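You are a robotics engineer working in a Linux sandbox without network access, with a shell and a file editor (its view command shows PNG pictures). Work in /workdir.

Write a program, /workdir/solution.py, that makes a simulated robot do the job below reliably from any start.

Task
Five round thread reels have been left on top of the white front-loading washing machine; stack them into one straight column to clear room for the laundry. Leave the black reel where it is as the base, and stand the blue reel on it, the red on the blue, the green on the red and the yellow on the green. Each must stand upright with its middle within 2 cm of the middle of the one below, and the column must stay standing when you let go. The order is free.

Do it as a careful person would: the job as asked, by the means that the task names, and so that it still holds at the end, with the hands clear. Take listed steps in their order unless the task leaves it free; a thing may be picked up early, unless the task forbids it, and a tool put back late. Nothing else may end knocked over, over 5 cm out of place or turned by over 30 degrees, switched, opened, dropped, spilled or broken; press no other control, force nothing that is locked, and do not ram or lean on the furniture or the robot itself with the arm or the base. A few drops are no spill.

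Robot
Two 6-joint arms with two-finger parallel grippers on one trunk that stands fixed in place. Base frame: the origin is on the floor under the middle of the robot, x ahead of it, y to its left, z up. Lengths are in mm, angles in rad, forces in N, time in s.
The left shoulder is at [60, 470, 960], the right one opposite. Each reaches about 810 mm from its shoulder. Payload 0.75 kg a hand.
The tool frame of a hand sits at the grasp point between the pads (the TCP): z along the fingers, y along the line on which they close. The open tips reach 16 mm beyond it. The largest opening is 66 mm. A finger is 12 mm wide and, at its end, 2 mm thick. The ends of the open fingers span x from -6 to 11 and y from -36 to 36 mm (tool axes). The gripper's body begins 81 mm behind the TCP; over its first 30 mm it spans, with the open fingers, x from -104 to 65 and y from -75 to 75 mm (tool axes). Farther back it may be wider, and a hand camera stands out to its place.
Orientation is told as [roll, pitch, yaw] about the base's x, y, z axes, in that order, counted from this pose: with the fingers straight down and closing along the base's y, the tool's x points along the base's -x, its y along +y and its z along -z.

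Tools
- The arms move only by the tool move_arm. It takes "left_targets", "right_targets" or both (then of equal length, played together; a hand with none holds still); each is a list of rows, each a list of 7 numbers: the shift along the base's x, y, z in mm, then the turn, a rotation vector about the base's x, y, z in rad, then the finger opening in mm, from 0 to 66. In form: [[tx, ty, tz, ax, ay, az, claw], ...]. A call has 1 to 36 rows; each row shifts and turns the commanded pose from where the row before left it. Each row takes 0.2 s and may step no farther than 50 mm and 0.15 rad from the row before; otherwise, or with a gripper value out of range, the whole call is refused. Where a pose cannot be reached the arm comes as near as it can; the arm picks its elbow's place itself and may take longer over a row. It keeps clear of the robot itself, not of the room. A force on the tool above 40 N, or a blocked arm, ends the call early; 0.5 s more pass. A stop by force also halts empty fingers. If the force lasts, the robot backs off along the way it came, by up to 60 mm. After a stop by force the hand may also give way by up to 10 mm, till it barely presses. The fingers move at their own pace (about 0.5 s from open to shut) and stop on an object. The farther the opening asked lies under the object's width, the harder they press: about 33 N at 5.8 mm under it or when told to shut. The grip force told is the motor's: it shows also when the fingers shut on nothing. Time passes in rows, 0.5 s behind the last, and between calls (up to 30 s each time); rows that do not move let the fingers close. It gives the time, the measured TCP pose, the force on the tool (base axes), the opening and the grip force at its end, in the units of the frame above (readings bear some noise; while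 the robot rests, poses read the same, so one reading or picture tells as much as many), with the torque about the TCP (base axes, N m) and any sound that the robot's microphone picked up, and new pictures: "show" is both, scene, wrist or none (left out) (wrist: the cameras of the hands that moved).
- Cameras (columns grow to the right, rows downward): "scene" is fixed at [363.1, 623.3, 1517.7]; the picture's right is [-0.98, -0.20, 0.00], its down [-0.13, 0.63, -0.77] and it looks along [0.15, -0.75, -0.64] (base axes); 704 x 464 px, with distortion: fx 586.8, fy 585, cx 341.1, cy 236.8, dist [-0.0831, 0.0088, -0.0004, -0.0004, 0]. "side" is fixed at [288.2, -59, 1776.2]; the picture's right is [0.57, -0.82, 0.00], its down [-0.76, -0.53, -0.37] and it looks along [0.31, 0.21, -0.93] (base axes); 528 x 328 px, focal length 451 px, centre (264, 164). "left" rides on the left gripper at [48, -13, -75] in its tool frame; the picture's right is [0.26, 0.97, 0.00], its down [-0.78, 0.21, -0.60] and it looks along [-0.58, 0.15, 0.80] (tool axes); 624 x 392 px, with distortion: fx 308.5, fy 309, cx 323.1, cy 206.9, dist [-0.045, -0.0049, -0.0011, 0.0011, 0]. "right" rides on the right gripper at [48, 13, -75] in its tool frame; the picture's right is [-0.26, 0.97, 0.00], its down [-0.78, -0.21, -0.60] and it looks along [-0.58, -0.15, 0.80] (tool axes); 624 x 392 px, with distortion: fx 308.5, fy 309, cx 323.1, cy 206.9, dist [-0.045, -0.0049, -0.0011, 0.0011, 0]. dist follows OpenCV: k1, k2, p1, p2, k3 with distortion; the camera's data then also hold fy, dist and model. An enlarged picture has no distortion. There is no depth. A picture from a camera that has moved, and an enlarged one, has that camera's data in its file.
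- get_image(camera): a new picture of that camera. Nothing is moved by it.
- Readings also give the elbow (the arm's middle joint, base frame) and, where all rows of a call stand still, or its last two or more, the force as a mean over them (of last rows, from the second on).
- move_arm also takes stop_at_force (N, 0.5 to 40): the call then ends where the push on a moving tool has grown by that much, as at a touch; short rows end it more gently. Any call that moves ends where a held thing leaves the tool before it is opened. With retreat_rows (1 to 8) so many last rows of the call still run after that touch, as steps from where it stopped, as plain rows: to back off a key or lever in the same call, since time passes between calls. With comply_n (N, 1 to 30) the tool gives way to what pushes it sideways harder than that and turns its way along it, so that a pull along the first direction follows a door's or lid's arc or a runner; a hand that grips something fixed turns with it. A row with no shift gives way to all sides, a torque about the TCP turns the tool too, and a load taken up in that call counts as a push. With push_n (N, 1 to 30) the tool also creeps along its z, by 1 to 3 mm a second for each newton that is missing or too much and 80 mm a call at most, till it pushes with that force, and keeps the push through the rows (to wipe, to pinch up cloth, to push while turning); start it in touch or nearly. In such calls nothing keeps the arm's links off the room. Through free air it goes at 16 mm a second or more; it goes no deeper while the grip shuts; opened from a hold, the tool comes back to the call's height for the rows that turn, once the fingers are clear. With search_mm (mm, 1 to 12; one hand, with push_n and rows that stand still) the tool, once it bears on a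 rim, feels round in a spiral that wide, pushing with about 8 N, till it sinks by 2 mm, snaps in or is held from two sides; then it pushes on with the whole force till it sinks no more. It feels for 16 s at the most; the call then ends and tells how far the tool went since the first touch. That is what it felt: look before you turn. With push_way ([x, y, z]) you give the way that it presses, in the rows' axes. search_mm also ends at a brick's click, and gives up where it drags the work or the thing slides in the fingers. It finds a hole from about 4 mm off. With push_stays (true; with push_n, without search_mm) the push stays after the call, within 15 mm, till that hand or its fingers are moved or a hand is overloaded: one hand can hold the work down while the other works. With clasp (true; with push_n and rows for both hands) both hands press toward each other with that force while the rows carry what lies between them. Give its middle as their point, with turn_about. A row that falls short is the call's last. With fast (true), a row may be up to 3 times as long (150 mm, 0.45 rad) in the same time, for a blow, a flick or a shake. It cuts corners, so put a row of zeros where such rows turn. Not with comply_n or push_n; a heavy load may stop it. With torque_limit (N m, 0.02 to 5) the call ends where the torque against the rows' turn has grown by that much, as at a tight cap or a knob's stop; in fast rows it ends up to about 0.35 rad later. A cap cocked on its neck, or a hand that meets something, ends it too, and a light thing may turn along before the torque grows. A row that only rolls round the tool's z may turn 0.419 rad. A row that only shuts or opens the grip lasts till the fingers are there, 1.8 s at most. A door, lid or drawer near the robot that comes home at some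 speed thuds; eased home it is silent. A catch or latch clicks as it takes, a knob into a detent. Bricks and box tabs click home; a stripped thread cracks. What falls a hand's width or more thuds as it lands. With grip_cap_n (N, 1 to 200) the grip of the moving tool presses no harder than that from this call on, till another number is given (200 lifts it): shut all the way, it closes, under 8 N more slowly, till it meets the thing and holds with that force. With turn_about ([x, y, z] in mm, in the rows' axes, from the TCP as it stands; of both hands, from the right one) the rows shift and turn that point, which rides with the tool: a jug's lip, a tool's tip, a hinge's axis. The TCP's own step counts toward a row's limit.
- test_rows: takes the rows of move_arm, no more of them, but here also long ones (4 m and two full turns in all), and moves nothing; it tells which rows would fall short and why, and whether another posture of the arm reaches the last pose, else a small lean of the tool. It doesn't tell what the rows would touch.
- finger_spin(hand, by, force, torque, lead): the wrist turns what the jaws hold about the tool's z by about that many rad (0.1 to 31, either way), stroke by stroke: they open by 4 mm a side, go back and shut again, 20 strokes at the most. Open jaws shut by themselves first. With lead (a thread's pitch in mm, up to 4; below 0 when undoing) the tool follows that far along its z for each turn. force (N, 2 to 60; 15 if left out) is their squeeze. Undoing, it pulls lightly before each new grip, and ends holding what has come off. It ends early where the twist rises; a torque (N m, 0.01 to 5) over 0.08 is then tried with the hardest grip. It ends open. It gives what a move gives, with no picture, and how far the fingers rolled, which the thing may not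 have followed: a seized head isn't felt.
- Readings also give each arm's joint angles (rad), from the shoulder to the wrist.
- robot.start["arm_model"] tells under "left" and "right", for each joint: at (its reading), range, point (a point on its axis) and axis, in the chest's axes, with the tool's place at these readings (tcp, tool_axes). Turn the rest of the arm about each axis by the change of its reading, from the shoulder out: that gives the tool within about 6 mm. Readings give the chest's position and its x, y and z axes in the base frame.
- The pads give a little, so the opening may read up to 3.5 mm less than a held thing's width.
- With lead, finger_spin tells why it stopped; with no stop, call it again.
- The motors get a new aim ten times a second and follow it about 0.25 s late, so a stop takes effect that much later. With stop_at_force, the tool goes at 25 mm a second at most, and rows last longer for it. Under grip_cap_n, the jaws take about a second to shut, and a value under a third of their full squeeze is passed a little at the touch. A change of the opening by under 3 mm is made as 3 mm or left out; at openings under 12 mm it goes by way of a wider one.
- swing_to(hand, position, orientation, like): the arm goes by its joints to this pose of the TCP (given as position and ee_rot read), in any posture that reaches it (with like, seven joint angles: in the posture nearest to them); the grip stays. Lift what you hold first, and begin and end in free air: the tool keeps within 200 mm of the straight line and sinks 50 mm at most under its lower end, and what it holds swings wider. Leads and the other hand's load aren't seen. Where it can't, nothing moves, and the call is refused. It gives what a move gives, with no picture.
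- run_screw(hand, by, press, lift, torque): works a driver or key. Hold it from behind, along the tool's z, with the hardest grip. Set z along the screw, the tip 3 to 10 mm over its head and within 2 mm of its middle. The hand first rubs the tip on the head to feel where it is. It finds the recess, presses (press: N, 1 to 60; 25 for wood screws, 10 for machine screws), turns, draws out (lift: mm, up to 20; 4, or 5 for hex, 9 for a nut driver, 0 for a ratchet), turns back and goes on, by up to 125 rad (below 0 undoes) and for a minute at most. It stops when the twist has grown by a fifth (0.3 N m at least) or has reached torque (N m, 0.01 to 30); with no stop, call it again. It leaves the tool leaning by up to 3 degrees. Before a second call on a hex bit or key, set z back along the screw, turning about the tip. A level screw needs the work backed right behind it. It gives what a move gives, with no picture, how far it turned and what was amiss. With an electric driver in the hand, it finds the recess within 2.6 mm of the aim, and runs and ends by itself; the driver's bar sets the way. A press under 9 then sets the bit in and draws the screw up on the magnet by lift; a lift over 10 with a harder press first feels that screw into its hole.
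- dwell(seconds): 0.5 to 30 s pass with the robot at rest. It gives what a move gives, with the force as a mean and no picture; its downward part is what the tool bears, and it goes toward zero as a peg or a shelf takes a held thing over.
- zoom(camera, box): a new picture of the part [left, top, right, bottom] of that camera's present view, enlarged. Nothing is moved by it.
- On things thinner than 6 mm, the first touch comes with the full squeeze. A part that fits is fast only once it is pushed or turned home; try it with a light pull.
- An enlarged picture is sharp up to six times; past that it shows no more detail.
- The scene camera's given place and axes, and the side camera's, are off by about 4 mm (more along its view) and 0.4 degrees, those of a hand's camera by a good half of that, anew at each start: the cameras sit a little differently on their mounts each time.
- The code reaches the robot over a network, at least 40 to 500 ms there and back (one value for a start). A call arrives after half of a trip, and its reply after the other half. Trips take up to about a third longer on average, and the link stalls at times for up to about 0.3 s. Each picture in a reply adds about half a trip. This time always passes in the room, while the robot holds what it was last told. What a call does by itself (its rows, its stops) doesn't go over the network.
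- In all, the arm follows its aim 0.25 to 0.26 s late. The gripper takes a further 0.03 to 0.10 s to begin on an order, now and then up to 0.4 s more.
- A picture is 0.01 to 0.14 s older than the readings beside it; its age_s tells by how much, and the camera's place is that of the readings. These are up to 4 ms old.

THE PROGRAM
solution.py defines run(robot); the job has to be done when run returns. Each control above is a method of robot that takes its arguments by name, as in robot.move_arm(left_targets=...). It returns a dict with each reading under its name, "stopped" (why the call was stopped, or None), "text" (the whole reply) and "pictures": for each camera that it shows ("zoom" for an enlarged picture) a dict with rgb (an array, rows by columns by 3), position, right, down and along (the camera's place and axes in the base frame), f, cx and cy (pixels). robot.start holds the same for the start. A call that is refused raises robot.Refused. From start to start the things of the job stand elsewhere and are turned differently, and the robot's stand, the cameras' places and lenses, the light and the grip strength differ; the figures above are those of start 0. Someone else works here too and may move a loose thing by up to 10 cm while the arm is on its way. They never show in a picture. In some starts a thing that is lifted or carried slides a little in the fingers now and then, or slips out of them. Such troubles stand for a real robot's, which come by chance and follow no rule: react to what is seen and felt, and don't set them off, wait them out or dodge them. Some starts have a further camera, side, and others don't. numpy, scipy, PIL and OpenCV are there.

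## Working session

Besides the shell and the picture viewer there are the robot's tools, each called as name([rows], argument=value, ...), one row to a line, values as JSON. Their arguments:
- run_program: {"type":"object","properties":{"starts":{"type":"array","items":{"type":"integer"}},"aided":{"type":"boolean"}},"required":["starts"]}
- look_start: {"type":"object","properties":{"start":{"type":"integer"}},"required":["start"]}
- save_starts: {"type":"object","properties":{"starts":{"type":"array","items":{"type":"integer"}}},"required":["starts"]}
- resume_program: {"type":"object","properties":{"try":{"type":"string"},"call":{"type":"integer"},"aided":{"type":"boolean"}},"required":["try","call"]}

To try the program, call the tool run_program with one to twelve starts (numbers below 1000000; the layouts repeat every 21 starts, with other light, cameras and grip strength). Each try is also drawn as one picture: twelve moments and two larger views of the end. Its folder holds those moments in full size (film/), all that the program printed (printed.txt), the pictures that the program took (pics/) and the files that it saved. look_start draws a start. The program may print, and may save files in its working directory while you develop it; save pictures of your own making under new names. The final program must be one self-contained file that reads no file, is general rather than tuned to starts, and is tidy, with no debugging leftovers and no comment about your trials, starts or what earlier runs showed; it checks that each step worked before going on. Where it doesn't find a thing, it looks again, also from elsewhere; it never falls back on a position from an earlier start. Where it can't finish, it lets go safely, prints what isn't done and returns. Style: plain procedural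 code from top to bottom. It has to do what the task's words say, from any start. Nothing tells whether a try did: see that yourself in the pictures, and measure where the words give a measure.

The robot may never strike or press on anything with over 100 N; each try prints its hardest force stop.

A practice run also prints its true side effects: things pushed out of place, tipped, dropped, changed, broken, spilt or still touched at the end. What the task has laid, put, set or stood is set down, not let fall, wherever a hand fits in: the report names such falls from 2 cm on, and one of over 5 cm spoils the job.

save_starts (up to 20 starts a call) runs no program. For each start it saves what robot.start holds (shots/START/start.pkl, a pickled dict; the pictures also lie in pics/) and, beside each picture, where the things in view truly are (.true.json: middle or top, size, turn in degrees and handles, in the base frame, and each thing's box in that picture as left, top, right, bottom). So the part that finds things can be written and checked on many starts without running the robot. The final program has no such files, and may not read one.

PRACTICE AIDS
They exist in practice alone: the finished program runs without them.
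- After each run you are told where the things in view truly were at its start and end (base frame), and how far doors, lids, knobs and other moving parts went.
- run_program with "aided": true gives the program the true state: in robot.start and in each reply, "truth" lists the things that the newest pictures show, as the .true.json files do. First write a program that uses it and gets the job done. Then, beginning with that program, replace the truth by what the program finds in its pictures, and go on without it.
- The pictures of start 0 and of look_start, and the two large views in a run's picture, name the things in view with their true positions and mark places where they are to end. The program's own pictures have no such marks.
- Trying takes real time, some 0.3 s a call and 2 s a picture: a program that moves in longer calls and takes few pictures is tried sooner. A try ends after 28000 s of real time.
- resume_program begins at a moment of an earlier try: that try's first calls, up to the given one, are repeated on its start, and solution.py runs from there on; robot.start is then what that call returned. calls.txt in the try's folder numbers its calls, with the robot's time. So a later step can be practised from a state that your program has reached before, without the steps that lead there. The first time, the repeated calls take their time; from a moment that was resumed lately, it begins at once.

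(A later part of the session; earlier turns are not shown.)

```bash
cd /workdir && cat build.sh && wc -l src/*.py && cat src/1_head.py src/2_vision.py
```

```text
#!/bin/sh
cd /workdir; cat src/1_head.py src/2_vision.py src/3_arm.py src/4_plan.py src/5_job.py > solution.py
[ -n "$2" ] && cat "$2" >> solution.py
[ "$1" = debug ] && cat src/debug.py >> solution.py
python3 -c "import ast;ast.parse(open('/workdir/solution.py').read())"
   76 src/1_head.py
  197 src/2_vision.py
  181 src/3_arm.py
  195 src/4_plan.py
  403 src/5_job.py
   84 src/debug.py
 1136 total
"""Stack five thread reels into one column: black (left in place), blue, red, green, yellow.

The fixed camera finds the reels. The hand's camera guides each grasp, and measures the held
reel against the one below while it is set down. Lengths are in mm, angles in rad.
"""
import itertools

import cv2
import numpy as np
from numpy.lib.stride_tricks import sliding_window_view
from scipy.optimize import least_squares
from scipy.spatial import Delaunay
from scipy.spatial.transform import Rotation

ORDER = ("black", "blue", "red", "green", "yellow")
HUES = {"blue": (222, 20), "red": (358, 15), "green": (118, 30), "yellow": (46, 10), "cork": (30, 7)}

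# A reel is a faceted roll of thread between two white flanges.
HEIGHT, FLANGE, THREAD, THREAD_HALF, FACETS = 55.0, 16.0, 14.4, 24.5, 14
CORK_RADIUS, CORK_HEIGHT = 14.0, 30.0
OUTLINE_POINTS = 24                             # on each side and each end of a reel's thread

# The space in front of the robot in which things are sought.
SPACE_X, SPACE_Y, SPACE_Z = (300, 900), (-480, 480), (700, 1050)

# Joints: waist, shoulder, elbow, forearm roll, wrist bend, wrist spin. A joint rests off its command
# by its sag and trails it by its friction, so commands are sent ahead by as much.
SAG = np.array([0, 23, -4, 0, -2, 0]) * 1e-3
FRICTION = np.array([1.2, 17, 4, 2, 3.5, 1]) * 1e-3
LEAD_LIMIT = np.array([12, 45, 28, 20, 20, 20]) * 1e-3
JOINTS_LOW = np.array([-2.9, 0.19, 0.22, -2.9, 0.16, -2.9])     # clear of the stops and of a straight elbow or wrist
JOINTS_HIGH = np.array([2.9, 3.0, 2.6, 2.9, 2.15, 2.9])
STRETCHED, ELBOW_STEP = 1.15, 0.14      # under this bend the elbow moves in steps, in turns with the shoulder

PITCHES = np.radians(np.arange(20, 56, 5))      # slants of the fingers below the level
SWINGS = np.radians(np.arange(-60, 61, 10))     # turns of the fingers off the arm's direction
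OPEN_WIDE, OPEN_TO_PICK = 66.0, 58.0
HAND_CAMERA = np.array([48.0, 0.0, -75.0])      # its place in the tool frame, seen from the side
HOVER = 8.0                                     # height over its place at which a reel is lined up
ROUNDS = 20                                     # tries at taking a reel, in all

UP = np.array([0.0, 0.0, 1.0])


class Setback(Exception):
    """A step did not work as planned; the robot backs off and looks again."""


# ---------------------------------------------------------------- geometry

def unit(vector):
    return vector / np.linalg.norm(vector, axis=-1, keepdims=True)


def heading(angle):
    return np.array([np.cos(angle), np.sin(angle), 0.0])


def rotation(vector):
    return Rotation.from_rotvec(vector).as_matrix()


def turn_between(start, end):
    """The smallest rotation that takes one unit vector to another."""
    normal = np.cross(start, end)
    sine = np.linalg.norm(normal)
    return rotation(normal * np.arctan2(sine, start @ end) / max(sine, 1e-9))


def grid(*ranges):
    return np.stack(np.meshgrid(*ranges, indexing="ij"), -1).reshape(-1, len(ranges)).astype(float)


def ramp(value, zero, one):
    return np.clip((value - zero) / (one - zero), 0, 1)


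# ---------------------------------------------------------------- pictures

def project(picture, points):
    """The pixels (column, row) of points in the base frame."""
    offset = points - picture["position"]
    depth = np.maximum(offset @ picture["along"], 1.0)
    x, y = offset @ picture["right"] / depth, offset @ picture["down"] / depth
    if picture.get("dist") is not None:
        k1, k2, p1, p2, k3 = picture["dist"][:5]
        r2 = np.minimum(x * x + y * y, 2.0)
        radial = 1 + r2 * (k1 + r2 * (k2 + r2 * k3))
        x, y = (x * radial + 2 * p1 * x * y + p2 * (r2 + 2 * x * x),
                y * radial + 2 * p2 * x * y + p1 * (r2 + 2 * y * y))
    focal_y = picture.get("fy") or picture["f"]
    return np.stack([picture["cx"] + picture["f"] * x, picture["cy"] + focal_y * y], -1) - 0.5


def in_view(image, pixels, margin=0):
    return ((pixels >= margin) & (pixels <= np.array(image.shape[1::-1]) - 1 - margin)).all(-1)


def look_up(image, pixels):
    """The image's values at the nearest pixels."""
    index = np.clip(pixels + 0.5, 0, np.array(image.shape[1::-1]) - 1).astype(int)
    return image[index[..., 1], index[..., 0]]


def colour_mask(picture, colour):
    """How well each pixel has the colour, from 0 to 1, with the picture's pale parts taken as white."""
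    smooth = np.exp(cv2.GaussianBlur(np.log(picture["rgb"].astype(np.float32) + 8), (0, 0), 0.7)) - 8
    pixels = smooth[::3, ::3].reshape(-1, 3)
    white = np.maximum(np.median(pixels[pixels.min(1) >= np.percentile(pixels.min(1), 80)], axis=0), 60)
    hue, saturation, brightness = cv2.split(cv2.cvtColor(np.maximum(smooth, 0) / white, cv2.COLOR_RGB2HSV))
    if colour == "black":
        return ramp(brightness, 0.42, 0.28) * ramp(saturation * brightness, 0.14, 0.08)
    if colour == "white":
        return ramp(brightness, 0.3, 0.45) * ramp(saturation, 0.35, 0.25)
    middle, width = HUES[colour]
    off = np.abs((hue - middle + 180) % 360 - 180)
    return (ramp(off, width + 8, width) * ramp(saturation, 0.22, 0.4)
            * ramp(saturation * brightness, 0.03, 0.07))


def reel_points(eye, centres, axis, places, overhang=0.0):
    """Points given as (toward the eye, sideways, along the axis), for reels at these centres.
    With an overhang, they crowd into the part of the thread that the nearer flange does not hide."""
    sideways = unit(np.cross(axis, eye - centres))
    toward = np.cross(sideways, axis)
    slope = ((eye - centres) @ axis) / ((eye - centres) * toward).sum(-1)
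    hidden = np.clip(overhang * slope[..., None], -30, 30)
    heights = places[:, 2] * (1 - np.abs(hidden) / (2 * THREAD_HALF)) - hidden / 2
    return (centres[..., None, :] + places[:, :1] * toward[..., None, :]
            + places[:, 1:2] * sideways[..., None, :] + heights[..., None] * axis)


def match_reels(picture, mask, centres, axis):
    """For each centre: how well a reel there has the colour inside its outline and not outside."""
    eye, arc = picture["position"], np.linspace(-0.9, 0.9, 5)
    inside = np.array([THREAD * heading(a) + h * UP for a in arc for h in np.linspace(-21, 21, 7)])
    outside = np.array([[0, side * 18, h] for side in (-1, 1) for h in np.linspace(-21, 21, 7)]
                       + [FLANGE * heading(a) + h * UP for a in arc for h in (-27, 27)])
    scores = np.zeros(len(centres))
    pixels = project(picture, reel_points(eye, centres, axis, inside[[14, 17, 20]], 3.0))
    likely = np.flatnonzero((look_up(mask, pixels) * in_view(mask, pixels)).max(1) > 0.5)
    for places, overhang, sign in ((inside, 3.0, 1), (outside, 0.0, -1)):
        pixels = project(picture, reel_points(eye, centres[likely], axis, places, overhang))
        seen = in_view(mask, pixels)
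        scores[likely] += sign * (look_up(mask, pixels) * seen).sum(1) / (seen.sum(1) + 1)
        likely = likely[scores[likely] > 0.3]
    return scores


def outline(eye, centre, axis, spin):
    """Points on the visible edge of a reel's thread, each with a neighbour along that edge
    and one outside of it. spin is the angle from the eye's direction to a corner of the facets."""
    count, facet = OUTLINE_POINTS, 2 * np.pi / FACETS
    height = (eye - centre) @ axis
    distance = np.linalg.norm(eye - centre - height * axis)
    corners = spin + facet * np.arange(FACETS)
    bearings = np.sin(corners) / (distance - THREAD * np.cos(corners))
    along, arc = np.linspace(-22, 22, count), np.linspace(-1.1, 1.1, count)
    flats = np.cos(facet / 2) / np.cos((arc - spin) % facet - facet / 2)
    points, tangents, outward = [], [], []
    for sign in (-1, 1):
        corner = corners[np.argmax(sign * bearings)]
        points.append(np.outer(along, UP) + THREAD * heading(corner))
        tangents.append(np.tile(UP, (count, 1)))
        outward.append(np.tile([0, sign, 0], (count, 1)))
        radius = flats * (FLANGE if sign * height > THREAD_HALF else THREAD)
        points.append(np.c_[radius * np.cos(arc), radius * np.sin(arc), np.full(count, sign * THREAD_HALF)])
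        tangents.append(np.c_[-np.sin(arc), np.cos(arc), np.zeros(count)])
        outward.append(np.tile(sign * UP, (count, 1)))
    points = np.vstack(points)
    places = np.vstack([points, points + 0.3 * np.vstack(tangents), points + 0.3 * np.vstack(outward)])
    overhang = np.tile(np.repeat([7.0, 0.0], count), 6) * (abs(height) > THREAD_HALF)
    return reel_points(eye, centre, axis, places, overhang).reshape(3, -1, 3)


def find_edges(picture, mask, shape, reach, scale):
    """Where the thread ends, within reach pixels across the outline: pixels, normals, which were found.
    That is the first sharp step outward. Thread in shade is merely dark, and its sides have a pale sheen."""
    pixels, ahead, outside = project(picture, shape)
    normals = unit((ahead - pixels)[:, ::-1] * [1, -1])
    normals *= np.sign((normals * (outside - pixels)).sum(1, keepdims=True))
    sheen = int(5 * scale)
    steps = np.arange(-np.ceil(reach) - 4 - sheen / 2, np.ceil(reach) + 4.1, 0.5)
    probes = (pixels[:, None] + steps[:, None] * normals[:, None]).astype(np.float32)
    colours, coloured = (cv2.remap(image.astype(np.float32), probes, None, cv2.INTER_LINEAR,
                                   borderMode=cv2.BORDER_REPLICATE) for image in (picture["rgb"], mask))
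    grey = colours.min(2)
    level = np.median(grey[coloured > 0.5]) if (coloured > 0.5).any() else 0
    thread = sliding_window_view(((coloured > 0.3) | (grey < 1.4 * level + 24))[:, :-12], sheen + 5, axis=1)
    on_side = (np.arange(len(pixels)) // OUTLINE_POINTS % 2 == 0)[:, None]
    by_thread = np.where(on_side, thread.any(2), thread[:, :, -5:].any(2))
    step, slope = (np.linalg.norm(colours[:, span:] - colours[:, :-span], axis=2)[:, sheen:] for span in (4, 16))
    before, peak, after = step[:, 5:-7], step[:, 6:-6], step[:, 7:-5]
    sharp = by_thread & (peak == sliding_window_view(step[:, 3:-3], 7, axis=1).max(2)) & (peak > 0.33 * slope)
    sharp &= peak > np.maximum(18, 0.3 * (peak * sharp).max(1, keepdims=True))
    nudge = np.clip(0.25 * (before - after) / np.minimum(before - 2 * peak + after, -1e-6), -0.5, 0.5)
    first = sharp.argmax(1)
    edges = pixels + (steps[first + 8 + sheen] + nudge[np.arange(len(pixels)), first])[:, None] * normals
    has_colour = (coloured > 0.5).any(1).mean() > 0.1
    return edges, normals, in_view(mask, edges, 3) & sharp.any(1) & has_colour


def fit_reel(picture, mask, start, axis, expected, spread, tilt_spread):
    """Fit the reel's outline to the picture, beginning at start. What the picture leaves open is
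    taken from the expected centre and the given axis, within the spreads.
    Gives the centre, the axis, the share of the visible outline that fits and the share that is visible."""
    eye = picture["position"]
    scale = picture["f"] / max((start - eye) @ picture["along"], 30)
    sideways = unit(np.cross(axis, eye - start))
    tilts = np.array([sideways, np.cross(sideways, axis)])

    def shape(state):
        return outline(eye, state[:3], unit(axis + state[3:5] @ tilts), state[5])

    def misses(state, edges, normals, found, softness):
        miss = ((project(picture, shape(state)[0]) - edges) * normals).sum(1)[found] / softness
        return np.r_[np.sign(miss) * np.sqrt(np.log1p(miss ** 2)) * min(softness, 0.7),
                     (state[:3] - expected) / spread, state[3:5] / tilt_spread]

    def solve(state, edge_data, softness):
        return least_squares(misses, state, args=(*edge_data, softness), max_nfev=12,
                             x_scale=[1, 1, 1, 0.02, 0.02, 0.1], diff_step=1e-6)

    state = np.r_[start, 0, 0, 0.1]
    for reach in (5.0, 2.5, 1.2):
        edge_data = find_edges(picture, mask, shape(state), max(reach * scale, 2), scale)
        state = solve(state, edge_data, max(0.3 * reach * scale, 0.6)).x
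    edge_data = find_edges(picture, mask, shape(state), max(0.8 * scale, 2), scale)
    spins = 0.05 + np.arange(4) * np.pi / (2 * FACETS)
    state = min((solve(np.r_[state[:5], spin], edge_data, 0.5) for spin in spins), key=lambda s: s.cost).x
    edges, normals, found = find_edges(picture, mask, shape(state), max(1.5 * scale, 3), scale)
    pixels = project(picture, shape(state)[0])
    visible = in_view(mask, pixels, 3)
    fits = found & (np.abs(((pixels - edges) * normals).sum(1)) < max(0.3 * scale, 0.7))
    return state[:3], unit(axis + state[3:5] @ tilts), fits.sum() / max(visible.sum(), 16), visible.mean()


def reel_candidates(picture, colour, heights, axes, step):
    """The few places, at these heights and with these axes, that look most like the reel."""
    mask = colour_mask(picture, colour)
    centres = grid(np.arange(*SPACE_X, step), np.arange(*SPACE_Y, step), heights)
    pixels = project(picture, centres)
    near = cv2.dilate(mask, np.ones((21, 21), np.uint8))
    centres = centres[in_view(mask, pixels) & (look_up(near, pixels) > 0.5)]
    if not len(centres):
        return []
    pixels = project(picture, centres)
    scores = np.array([match_reels(picture, mask, centres, axis) for axis in axes])
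    candidates = []
    while scores.max() > 0.4 and len(candidates) < 3:
        which, best = np.unravel_index(scores.argmax(), scores.shape)
        candidates.append((scores[which, best], centres[best], axes[which]))
        size = picture["f"] * HEIGHT / np.linalg.norm(centres[best] - picture["position"])
        scores[:, np.linalg.norm(pixels - pixels[best], axis=1) < 0.6 * size] = 0
    return candidates


def cork_in(picture, top, others):
    """The middle of the cork that stands on the white top, or None. others: middles of things that are not it."""
    mask, white = colour_mask(picture, "cork"), colour_mask(picture, "white")
    centres = grid(np.arange(*SPACE_X, 3), np.arange(*SPACE_Y, 3), [top + CORK_HEIGHT / 2])
    pixels = project(picture, centres)
    centres = centres[in_view(mask, pixels) & (look_up(mask, pixels) > 0.5)]
    for other in others:
        sight_line = unit(other - picture["position"])
        centres = centres[np.linalg.norm(np.cross(centres - other, sight_line), axis=1) > 36]
    ring = np.array([np.cos(a) * picture["right"] + np.sin(a) * picture["down"]
                     for a in np.linspace(0, 2 * np.pi, 12, endpoint=False)])
    inner, outer = (project(picture, centres[:, None] + radius * ring) for radius in (7, 22))
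    scores = look_up(mask, inner).mean(1) - look_up(mask, outer).mean(1)
    scores *= look_up(white, outer).mean(1) > 0.45
    return centres[scores.argmax()] if len(scores) and scores.max() > 0.8 else None
```

```bash
cd /workdir && cat src/3_arm.py src/4_plan.py
```

```text
# ---------------------------------------------------------------- arms
# A pose is (position, rotation matrix) of the TCP. The arm reads its pose some millimetres and
# degrees off; "shift" and "tilt" take a reading to the room, as the hand's camera last found them.

def new_arm(start, name):
    model = start["arm_model"][name]
    shoulder, elbow, wrist = (np.array(model["point"][i]) for i in (1, 3, 5))
    arm = {"name": name, "shoulder": shoulder + start["chest position"],
           "upper": np.linalg.norm(elbow - shoulder), "fore": np.linalg.norm(wrist - elbow),
           "hand": np.linalg.norm(model["tcp"] - wrist), "shift": np.zeros(3), "tilt": np.eye(3),
           "grip": OPEN_WIDE, "held": None, "away": False, "way": np.zeros(6)}
    take_reading(arm, start)
    arm["home"], arm["aim"] = arm["read"], pose_at(arm, arm["joints"] + SAG / 2)
    return arm


def take_reading(arm, reply):
    name = arm["name"]
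    turn = Rotation.from_euler("xyz", reply[name + "_ee_rot"]).as_matrix() @ np.diag([-1.0, 1.0, -1.0])
    arm["read"] = (np.array(reply[name + "_position"]), turn)
    arm["joints"] = joints_for(arm, arm["read"])
    arm["opening"] = reply[name + "_opening"]


def in_room(arm, pose):
    return pose[0] + arm["shift"], arm["tilt"] @ pose[1]


def as_read(arm, pose):
    return pose[0] - arm["shift"], arm["tilt"].T @ pose[1]


def hand_pose(arm):
    return in_room(arm, arm["read"])


def wrist_from_shoulder(arm, pose):
    return pose[0] - arm["hand"] * pose[1][:, 2] - arm["shoulder"]


def forearm_frame(joints):
    return Rotation.from_euler("ZY", [joints[0], joints[2] - joints[1]]).as_matrix()


def joints_for(arm, pose):
    """The joint angles for a read pose, elbow up, with the wrist always bent the same way."""
    upper, fore, wrist = arm["upper"], arm["fore"], wrist_from_shoulder(arm, pose)
    distance = np.clip(np.linalg.norm(wrist), 100, upper + fore - 2)
    elbow = np.arccos((distance ** 2 - upper ** 2 - fore ** 2) / (2 * upper * fore))
    rise = np.arcsin(unit(wrist)[2]) + np.arcsin(fore * np.sin(elbow) / distance)
    base = np.array([np.arctan2(wrist[1], wrist[0]), rise, elbow])
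    x, y, z = (forearm_frame(base).T @ pose[1]).T
    return np.r_[base, np.arctan2(z[1], -z[2]), np.arccos(np.clip(z[0], -1, 1)), np.arctan2(y[0], -x[0])]


def joint_margin(joints):
    """How far the joints are from the ends of their safe ranges."""
    return min((joints - JOINTS_LOW).min(), (JOINTS_HIGH - joints).min())


def elbow_at(arm, joints):
    return arm["shoulder"] + arm["upper"] * (np.cos(joints[1]) * heading(joints[0]) + np.sin(joints[1]) * UP)


def pose_at(arm, joints):
    """The read pose at these joint angles."""
    forearm = forearm_frame(joints)
    hand = forearm @ Rotation.from_euler("XYX", joints[3:]).as_matrix()
    return (elbow_at(arm, joints) + arm["fore"] * forearm[:, 0] + arm["hand"] * hand[:, 0],
            hand[:, ::-1] * [-1, 1, 1])


def raised_pose(arm, height):
    """The hand's pose so much higher, and drawn back so far that the arm is stretched no more than now."""
    position, turn = hand_pose(arm)
    outward, along = wrist_from_shoulder(arm, arm["read"]), np.cross(turn[:, 1], UP)
    return position + height * (UP - np.clip(outward[2] / (outward @ along), -0.6, 0.6) * along), turn


def check_motion(arm, reply):
    """See that a motion ran through and that a held reel is still there."""
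    take_reading(arm, reply)
    trouble = reply["stopped"] or ("out of reach" in reply["text"] and "out of reach")
    if trouble:
        arm["aim"], arm["way"] = pose_at(arm, arm["joints"] + SAG), np.zeros(6)
    if arm["held"] and arm["opening"] < THREAD:
        colour, arm["held"] = arm["held"]["colour"], None
        raise Setback(f"the {colour} reel slipped out of the fingers")
    if trouble:
        raise Setback(f"the {arm['name']} arm was stopped: {trouble}")


def send(robot, arm, aims):
    """Take the commanded pose through these read poses, in a row each where the step allows it."""
    rows = []
    for start, end in zip([arm["aim"]] + aims, aims):
        shift, turn = end[0] - start[0], Rotation.from_matrix(end[1] @ start[1].T).as_rotvec()
        count = int(max(np.linalg.norm(shift) / 48, np.linalg.norm(turn) / 0.145)) + 1
        rows += [[*map(float, np.r_[shift, turn] / count), arm["grip"]]] * count
    for first in range(0, len(rows), 36):
        reply = robot.move_arm(**{arm["name"] + "_targets": rows[first:first + 36]})
        arm["aim"], arm["away"] = aims[-1], True
        check_motion(arm, reply)


def swing_home(robot, arm):
    """Swing from near the home pose into it, which sets the commanded pose to a known one."""
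    position, orientation, like = ([float(value) for value in robot.start[arm["name"] + key]]
                                   for key in ("_position", "_ee_rot", "_joint angles"))
    try:
        reply = robot.swing_to(hand=arm["name"], position=position, orientation=orientation, like=like)
    except robot.Refused:
        return
    arm["aim"], arm["way"] = arm["home"], np.zeros(6)
    check_motion(arm, reply)


def set_grip(robot, arm, opening):
    arm["grip"] = float(opening)
    send(robot, arm, [arm["aim"]] * 2)


def stages(arm, joints, goal):
    """The joint angles by which to reach the goal. When a stretched arm draws in or reaches out,
    the friction of shoulder and elbow adds up to a force reading near the limit.
    There they move in turns, the one that raises the hand first."""
    change = goal - joints
    if change[1] * change[2] <= 0 or min(joints[2], goal[2]) > STRETCHED:
        return [goal]
    border = np.clip((STRETCHED - joints[2]) / change[2], 0, 1)
    first, last, lowering = (0, border, 2) if change[2] > 0 else (border, 1, 1)
    count = 1 + int((last - first) * min(2 * abs(change[1]), abs(change[2])) / ELBOW_STEP)
    marks = joints + np.outer(np.linspace(first, last, count + 1), change)
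    found = [marks[0]] if first > 0 else []
    for start, end in zip(marks, marks[1:]):
        position, leaning = pose_at(arm, np.where(np.arange(6) == lowering, start, end))
        turn = pose_at(arm, end)[1]
        found += [joints_for(arm, (position + arm["hand"] * (turn - leaning)[:, 2], turn)), end]
    return found + [goal] if last < 1 else found


def move(robot, arm, poses, pace=14.0):
    """Go through the poses by the joints, pace mm a row, easing into each and leading sag and friction.
    A joint that goes on a little the same way keeps the lead that it has."""
    aims, joints = [], arm["joints"]
    lead = np.clip(joints_for(arm, arm["aim"]) - joints, SAG - LEAD_LIMIT, SAG + LEAD_LIMIT)
    for pose in poses:
        for goal in stages(arm, joints, joints_for(arm, as_read(arm, pose))):
            change = goal - joints
            way = np.sign(change) * (np.abs(change) > 0.0007)
            lead = np.where((way * arm["way"] > 0) & (np.abs(change) < 0.05), lead, SAG + way * FRICTION)
            distance = np.linalg.norm(pose_at(arm, goal)[0] - pose_at(arm, joints)[0])
            count = 2 + int(max(distance / pace, np.abs(change).max() / (0.005 * pace)))
            shares = (1 - np.cos(np.linspace(0, np.pi, count + 1))) / 2
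            aims += [pose_at(arm, joints + share * change + lead) for share in shares]
            joints, arm["way"] = goal, way
    send(robot, arm, aims)


def settle(robot, arm, pose, within):
    """Move to the pose, and again while the reading is not within so many mm of it (in height, twice that)."""
    if joint_margin(joints_for(arm, as_read(arm, pose))) < 0:
        raise Setback(f"the {arm['name']} arm does not reach that pose")
    for _ in range(4):
        move(robot, arm, [pose], pace=8.0)
        if np.linalg.norm((hand_pose(arm)[0] - pose[0]) * [1, 1, 0.5]) < within:
            return


def hand_picture(robot, arm):
    """A new picture of the hand's camera, with the camera's place in the room."""
    reply = robot.get_image(camera=arm["name"])
    picture = dict(reply["pictures"][arm["name"]])
    if arm["name"] + "_position" in reply:
        take_reading(arm, reply)
    picture["position"] = hand_pose(arm)[0] + arm["tilt"] @ (picture["position"] - arm["read"][0])
    for key in ("right", "down", "along"):
        picture[key] = arm["tilt"] @ picture[key]
    return picture


# ---------------------------------------------------------------- planning

def hand_shape(opening):
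    """Points on the fingers, their rail, the camera, its mount and the wrist, in the tool frame."""
    points = []
    for back, side in itertools.product(np.linspace(0, 96, 13), (-1, 1)):
        low, high, thick = max(-6 - 0.3 * back, -28), min(11 + 0.23 * back, 28), min(2 + 0.33 * back, 24)
        points += [[x, side * (opening / 2 + y), 16 - back]
                   for x, y in ((low, 0), (high, 0), (low, thick), (high, thick), ((low + high) / 2, thick))]
    points += [[x, y, z] for x, z in ((45, -72), (56, -76), (65, -88), (56, -100)) for y in (-24, 0, 24)]
    return np.vstack([points, grid((-28, 28), np.linspace(-75, 75, 11), (-81, -110)),
                      grid((-55, -104), (-24, 0, 24), (-104, -148)),
                      grid((-38, 0, 38), (-38, 0, 38), (-140, -170, -200))])


def reel_shape(centre, axis):
    """Points round a reel."""
    around = np.array([FLANGE * heading(a) + h * UP for a in np.arange(12) * np.pi / 6
                       for h in (-HEIGHT / 2, 0, HEIGHT / 2)])
    return centre + around @ turn_between(UP, axis).T


def obstacles(room, arm, without=None):
    """What the arm has to keep clear of, as upright cylinders (x, y, radius, top)."""
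    found = [[*cork[:2], radius, room["top"] + CORK_HEIGHT] for cork, radius in room["corks"] or ()]
    found += [[*hand_pose(other)[0][:2], 80, np.inf] for other in room["arms"] if other is not arm]
    for colour, (centre, axis) in room["reels"].items():
        if colour != without:
            rise = HEIGHT / 2 * abs(axis[2]) + FLANGE * np.hypot(*axis[:2])
            found += [[*(centre + h * axis)[:2], FLANGE, centre[2] + rise] for h in (-22, 0, 22)]
    return np.array(found)


def clearance(arm, joints, shape, things, top):
    """The least distance of the hand and forearm from the things; nearness to the top counts less."""
    position, turn = in_room(arm, pose_at(arm, joints))
    forearm = np.linspace(position - arm["hand"] * turn[:, 2], elbow_at(arm, joints) + arm["shift"], 10)
    points = np.vstack([position + shape @ turn.T, forearm])
    beside = np.linalg.norm(points[:, None, :2] - things[:, :2], axis=2) - things[:, 2]
    above = points[:, None, 2] - things[:, 3]
    gaps = np.where((beside > 0) & (above > 0), np.hypot(beside, above), np.maximum(beside, above)).min(1)
    gaps[-len(forearm):] -= 40
    return min(gaps.min(), 3 * (points[:, 2].min() - top))


def rate(arm, poses, shape, things, top):
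    """How good a way through these poses is; -inf where it is out of reach or not clear."""
    path = np.array([joints_for(arm, as_read(arm, pose)) for pose in poses])
    if joint_margin(path) < 0.1 or np.ptp(path[:, [3, 5]], axis=0).max() > 2.0:
        return -np.inf
    gap = min(clearance(arm, joints, shape, things, top) for joints in np.vstack([path, (path[1:] + path[:-1]) / 2]))
    if gap < 2:
        return -np.inf
    elbow, bend = path[:, [2, 4]].min(0)
    return min(gap, 24) - 16 * max(0.8 - elbow, 0) - 22 * max(0.5 - elbow, 0) - 25 * max(0.45 - bend, 0)


def grip_turn(axis, way, pitch):
    """The hand's rotation at a reel: the fingers come along way, slanted toward the reel's foot."""
    z = np.cos(pitch) * way - np.sin(pitch) * axis
    x = -np.sin(pitch) * way - np.cos(pitch) * axis
    return np.column_stack([x, np.cross(z, x), z])


def bearing(arm, point):
    return np.arctan2(*(point - arm["shoulder"])[1::-1])


def is_upright(reel):
    return abs(reel[1][2]) > 0.95


def grip_rise(pitch):
    """How far above the reel's middle it is gripped, so that the camera stays off the top."""
    return max(0.5, 65 * np.cos(pitch) - 88 * np.sin(pitch) + 12 - HEIGHT / 2)


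def pick_poses(reel, axis, way, pitch):
    """From the first look at a reel to the grasp."""
    turn = grip_turn(axis, way, pitch)
    if is_upright(reel):
        grasp, look = reel[0] + grip_rise(pitch) * axis, grip_turn(axis, way, max(pitch, np.radians(48)))
    else:
        grasp, look = reel[0] - (6 + 28 * abs(turn[2, 1])) * way, turn
    return [(grasp - 140 * look[:, 2] + 12 * look[:, 0], look)] + [(grasp - back * turn[:, 2], turn) for back in (65, 25, 0)]


def best_pick(room, arm, colour, reel, pitch):
    """The best rating and poses for taking the reel at this pitch."""
    things, shape = obstacles(room, arm, colour), hand_shape(OPEN_TO_PICK)
    if is_upright(reel):
        ways = [(UP, heading(bearing(arm, reel[0]) + swing), 3 * abs(swing)) for swing in SWINGS]
    else:
        down = unit(reel[1] * reel[1][2] - UP)
        ways = [(sign * reel[1], rotation(roll * reel[1]) @ down, 12 * abs(roll))
                for sign in (-1, 1) for roll in np.linspace(-0.4, 0.4, 7)]
    options = [(pick_poses(reel, axis, way, pitch), cost) for axis, way, cost in ways]
    return max(((rate(arm, poses, shape, things, room["top"]) - cost, poses) for poses, cost in options),
               key=lambda option: option[0])


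def place_pose(held, target, way, lift, back=0.0, left=0.0):
    """The hand's pose with the held reel upright, so far above, behind and to the left of its target."""
    turn = grip_turn(UP, way, np.arcsin(-held["axis"][2]))
    turn = turn_between(turn @ held["axis"], UP) @ turn
    return target - turn @ held["centre"] + lift * UP - back * way + left * np.cross(UP, way), turn


def place_poses(arm, held, target, way):
    """Two poses from which the hand's camera sees the reel below past the held one, and the way on to the target."""
    pitch, left = np.arcsin(-held["axis"][2]), 40 if arm["name"] == "right" else -40
    look_pitch = np.clip(pitch, np.radians(40), np.radians(50))
    position, turn = place_pose(held, target, way, 42 + 200 * (look_pitch - np.radians(40)), 100, left)
    camera = turn @ (HAND_CAMERA - held["centre"])
    lift = np.clip((50 - camera @ way) * np.tan(pitch - 0.3) - camera[2] - HEIGHT / 2, -12, 30)
    return [(position, rotation((look_pitch - pitch) * np.cross(UP, way)) @ turn),
            place_pose(held, target, way, lift, 50, left), place_pose(held, target, way, 26, 50, left),
            place_pose(held, target, way, 20), place_pose(held, target, way, HOVER)]


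def best_place(room, arm, held, target):
    """The best rating and direction of approach for standing the held reel at the target."""
    things = obstacles(room, arm, held["colour"])
    things = things[np.linalg.norm(things[:, :2] - target[:2], axis=1) > 20]
    shape = np.vstack([hand_shape(OPEN_TO_PICK), reel_shape(held["centre"], held["axis"])])
    first = 0 if target[2] > room["top"] + HEIGHT else 3
    options = [(heading(bearing(arm, target) + swing), 3 * abs(swing)) for swing in SWINGS]
    return max(((rate(arm, place_poses(arm, held, target, way)[first:], shape, things, room["top"]) - cost, way)
                for way, cost in options), key=lambda option: option[0])


def best_carry(room, arm, colour, reel, target):
    """The best rating and pick poses for one arm to take the reel to the target."""
    best = (-np.inf, None)
    for pitch in PITCHES:
        pick_rating, poses = best_pick(room, arm, colour, reel, pitch)
        pitch_cost = 14 * abs(pitch - np.radians(46)) + 30 * max(np.radians(30) - pitch, 0)
        if pick_rating - pitch_cost > best[0]:
            axis = np.array([-np.cos(pitch), 0, -np.sin(pitch)])
            held = {"colour": colour, "axis": axis, "centre": -grip_rise(pitch) * axis}
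            rating = min(pick_rating, best_place(room, arm, held, target)[0]) - pitch_cost
            best = max(best, (rating, poses), key=lambda option: option[0])
    return best


def free_spots(room, colour):
    """Free places on the top, among where the reels stood at first, the easiest for both arms first."""
    spots = grid(np.arange(*SPACE_X, 15), np.arange(*SPACE_Y, 15), [room["top"] + HEIGHT / 2])
    spots = spots[room["ground"].find_simplex(spots[:, :2]) >= 0]
    things = obstacles(room, room["arms"][0], colour)
    free = (np.linalg.norm(spots[:, None, :2] - things[:, :2], axis=2) - things[:, 2]).min(1)
    far = np.max([np.linalg.norm(spots - arm["shoulder"], axis=1) for arm in room["arms"]], axis=0)
    chosen = []
    for spot in spots[np.argsort(far - 3 * np.minimum(free, 90))]:
        if all(np.linalg.norm(spot - other) > 35 for other in chosen):
            chosen.append(spot)
    return chosen[:6]


def plan_carry(room, colour, target):
    """Which arm takes the reel, how, and to where: the target, or a free spot for the other arm to go on from."""
    reel = room["reels"][colour]
    plans = [(*best_carry(room, arm, colour, reel, target), arm, target) for arm in room["arms"]]
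    if max(plan[0] for plan in plans) < 10:
        for spot in free_spots(room, colour):
            onward = max(best_carry(room, arm, colour, (spot, UP), target)[0] for arm in room["arms"])
            for arm in room["arms"] if onward > -np.inf else ():
                rating, poses = best_carry(room, arm, colour, reel, spot)
                plans.append((min(rating, onward) - 7, poses, arm, spot))
    rating, poses, arm, goal = max(plans, key=lambda plan: plan[0])
    if rating == -np.inf:
        raise Setback(f"no clear grasp reaches the {colour} reel")
    return arm, poses, goal


def travel(robot, room, arm, pose):
    """Go to a pose by the shortest clear way, drawing the hand in and up on the way where needed."""
    things, shape, held = obstacles(room, arm), hand_shape(arm["grip"]), arm["held"]
    if held:
        shape = np.vstack([shape, reel_shape(held["centre"], held["axis"])])
    start, routes = hand_pose(arm), []
    for inward, lift in itertools.product((0, 60, 120, 180), (0, 50, 100)):
        ends = [(p - inward * heading(bearing(arm, p)) + lift * UP, turn) for p, turn in (start, pose)]
        for vias in ([], ends[:1], ends[1:], ends)[slice(1, 4) if inward or lift else slice(1)]:
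            goals = [joints_for(arm, as_read(arm, step)) for step in vias + [pose]]
            if any(joint_margin(joints) < 0.1 for joints in goals[:-1]):
                continue
            path = [arm["joints"]]
            for joints in goals:
                path += list(np.linspace(path[-1], joints, 11)[1:])
            gaps = [clearance(arm, joints, shape, things, room["top"]) for joints in path]
            routes.append((min(min(gaps), 40) - 0.005 * (inward + lift + 30) * len(vias), vias))
    move(robot, arm, max(routes, key=lambda route: route[0])[1] + [pose], pace=20.0)
```

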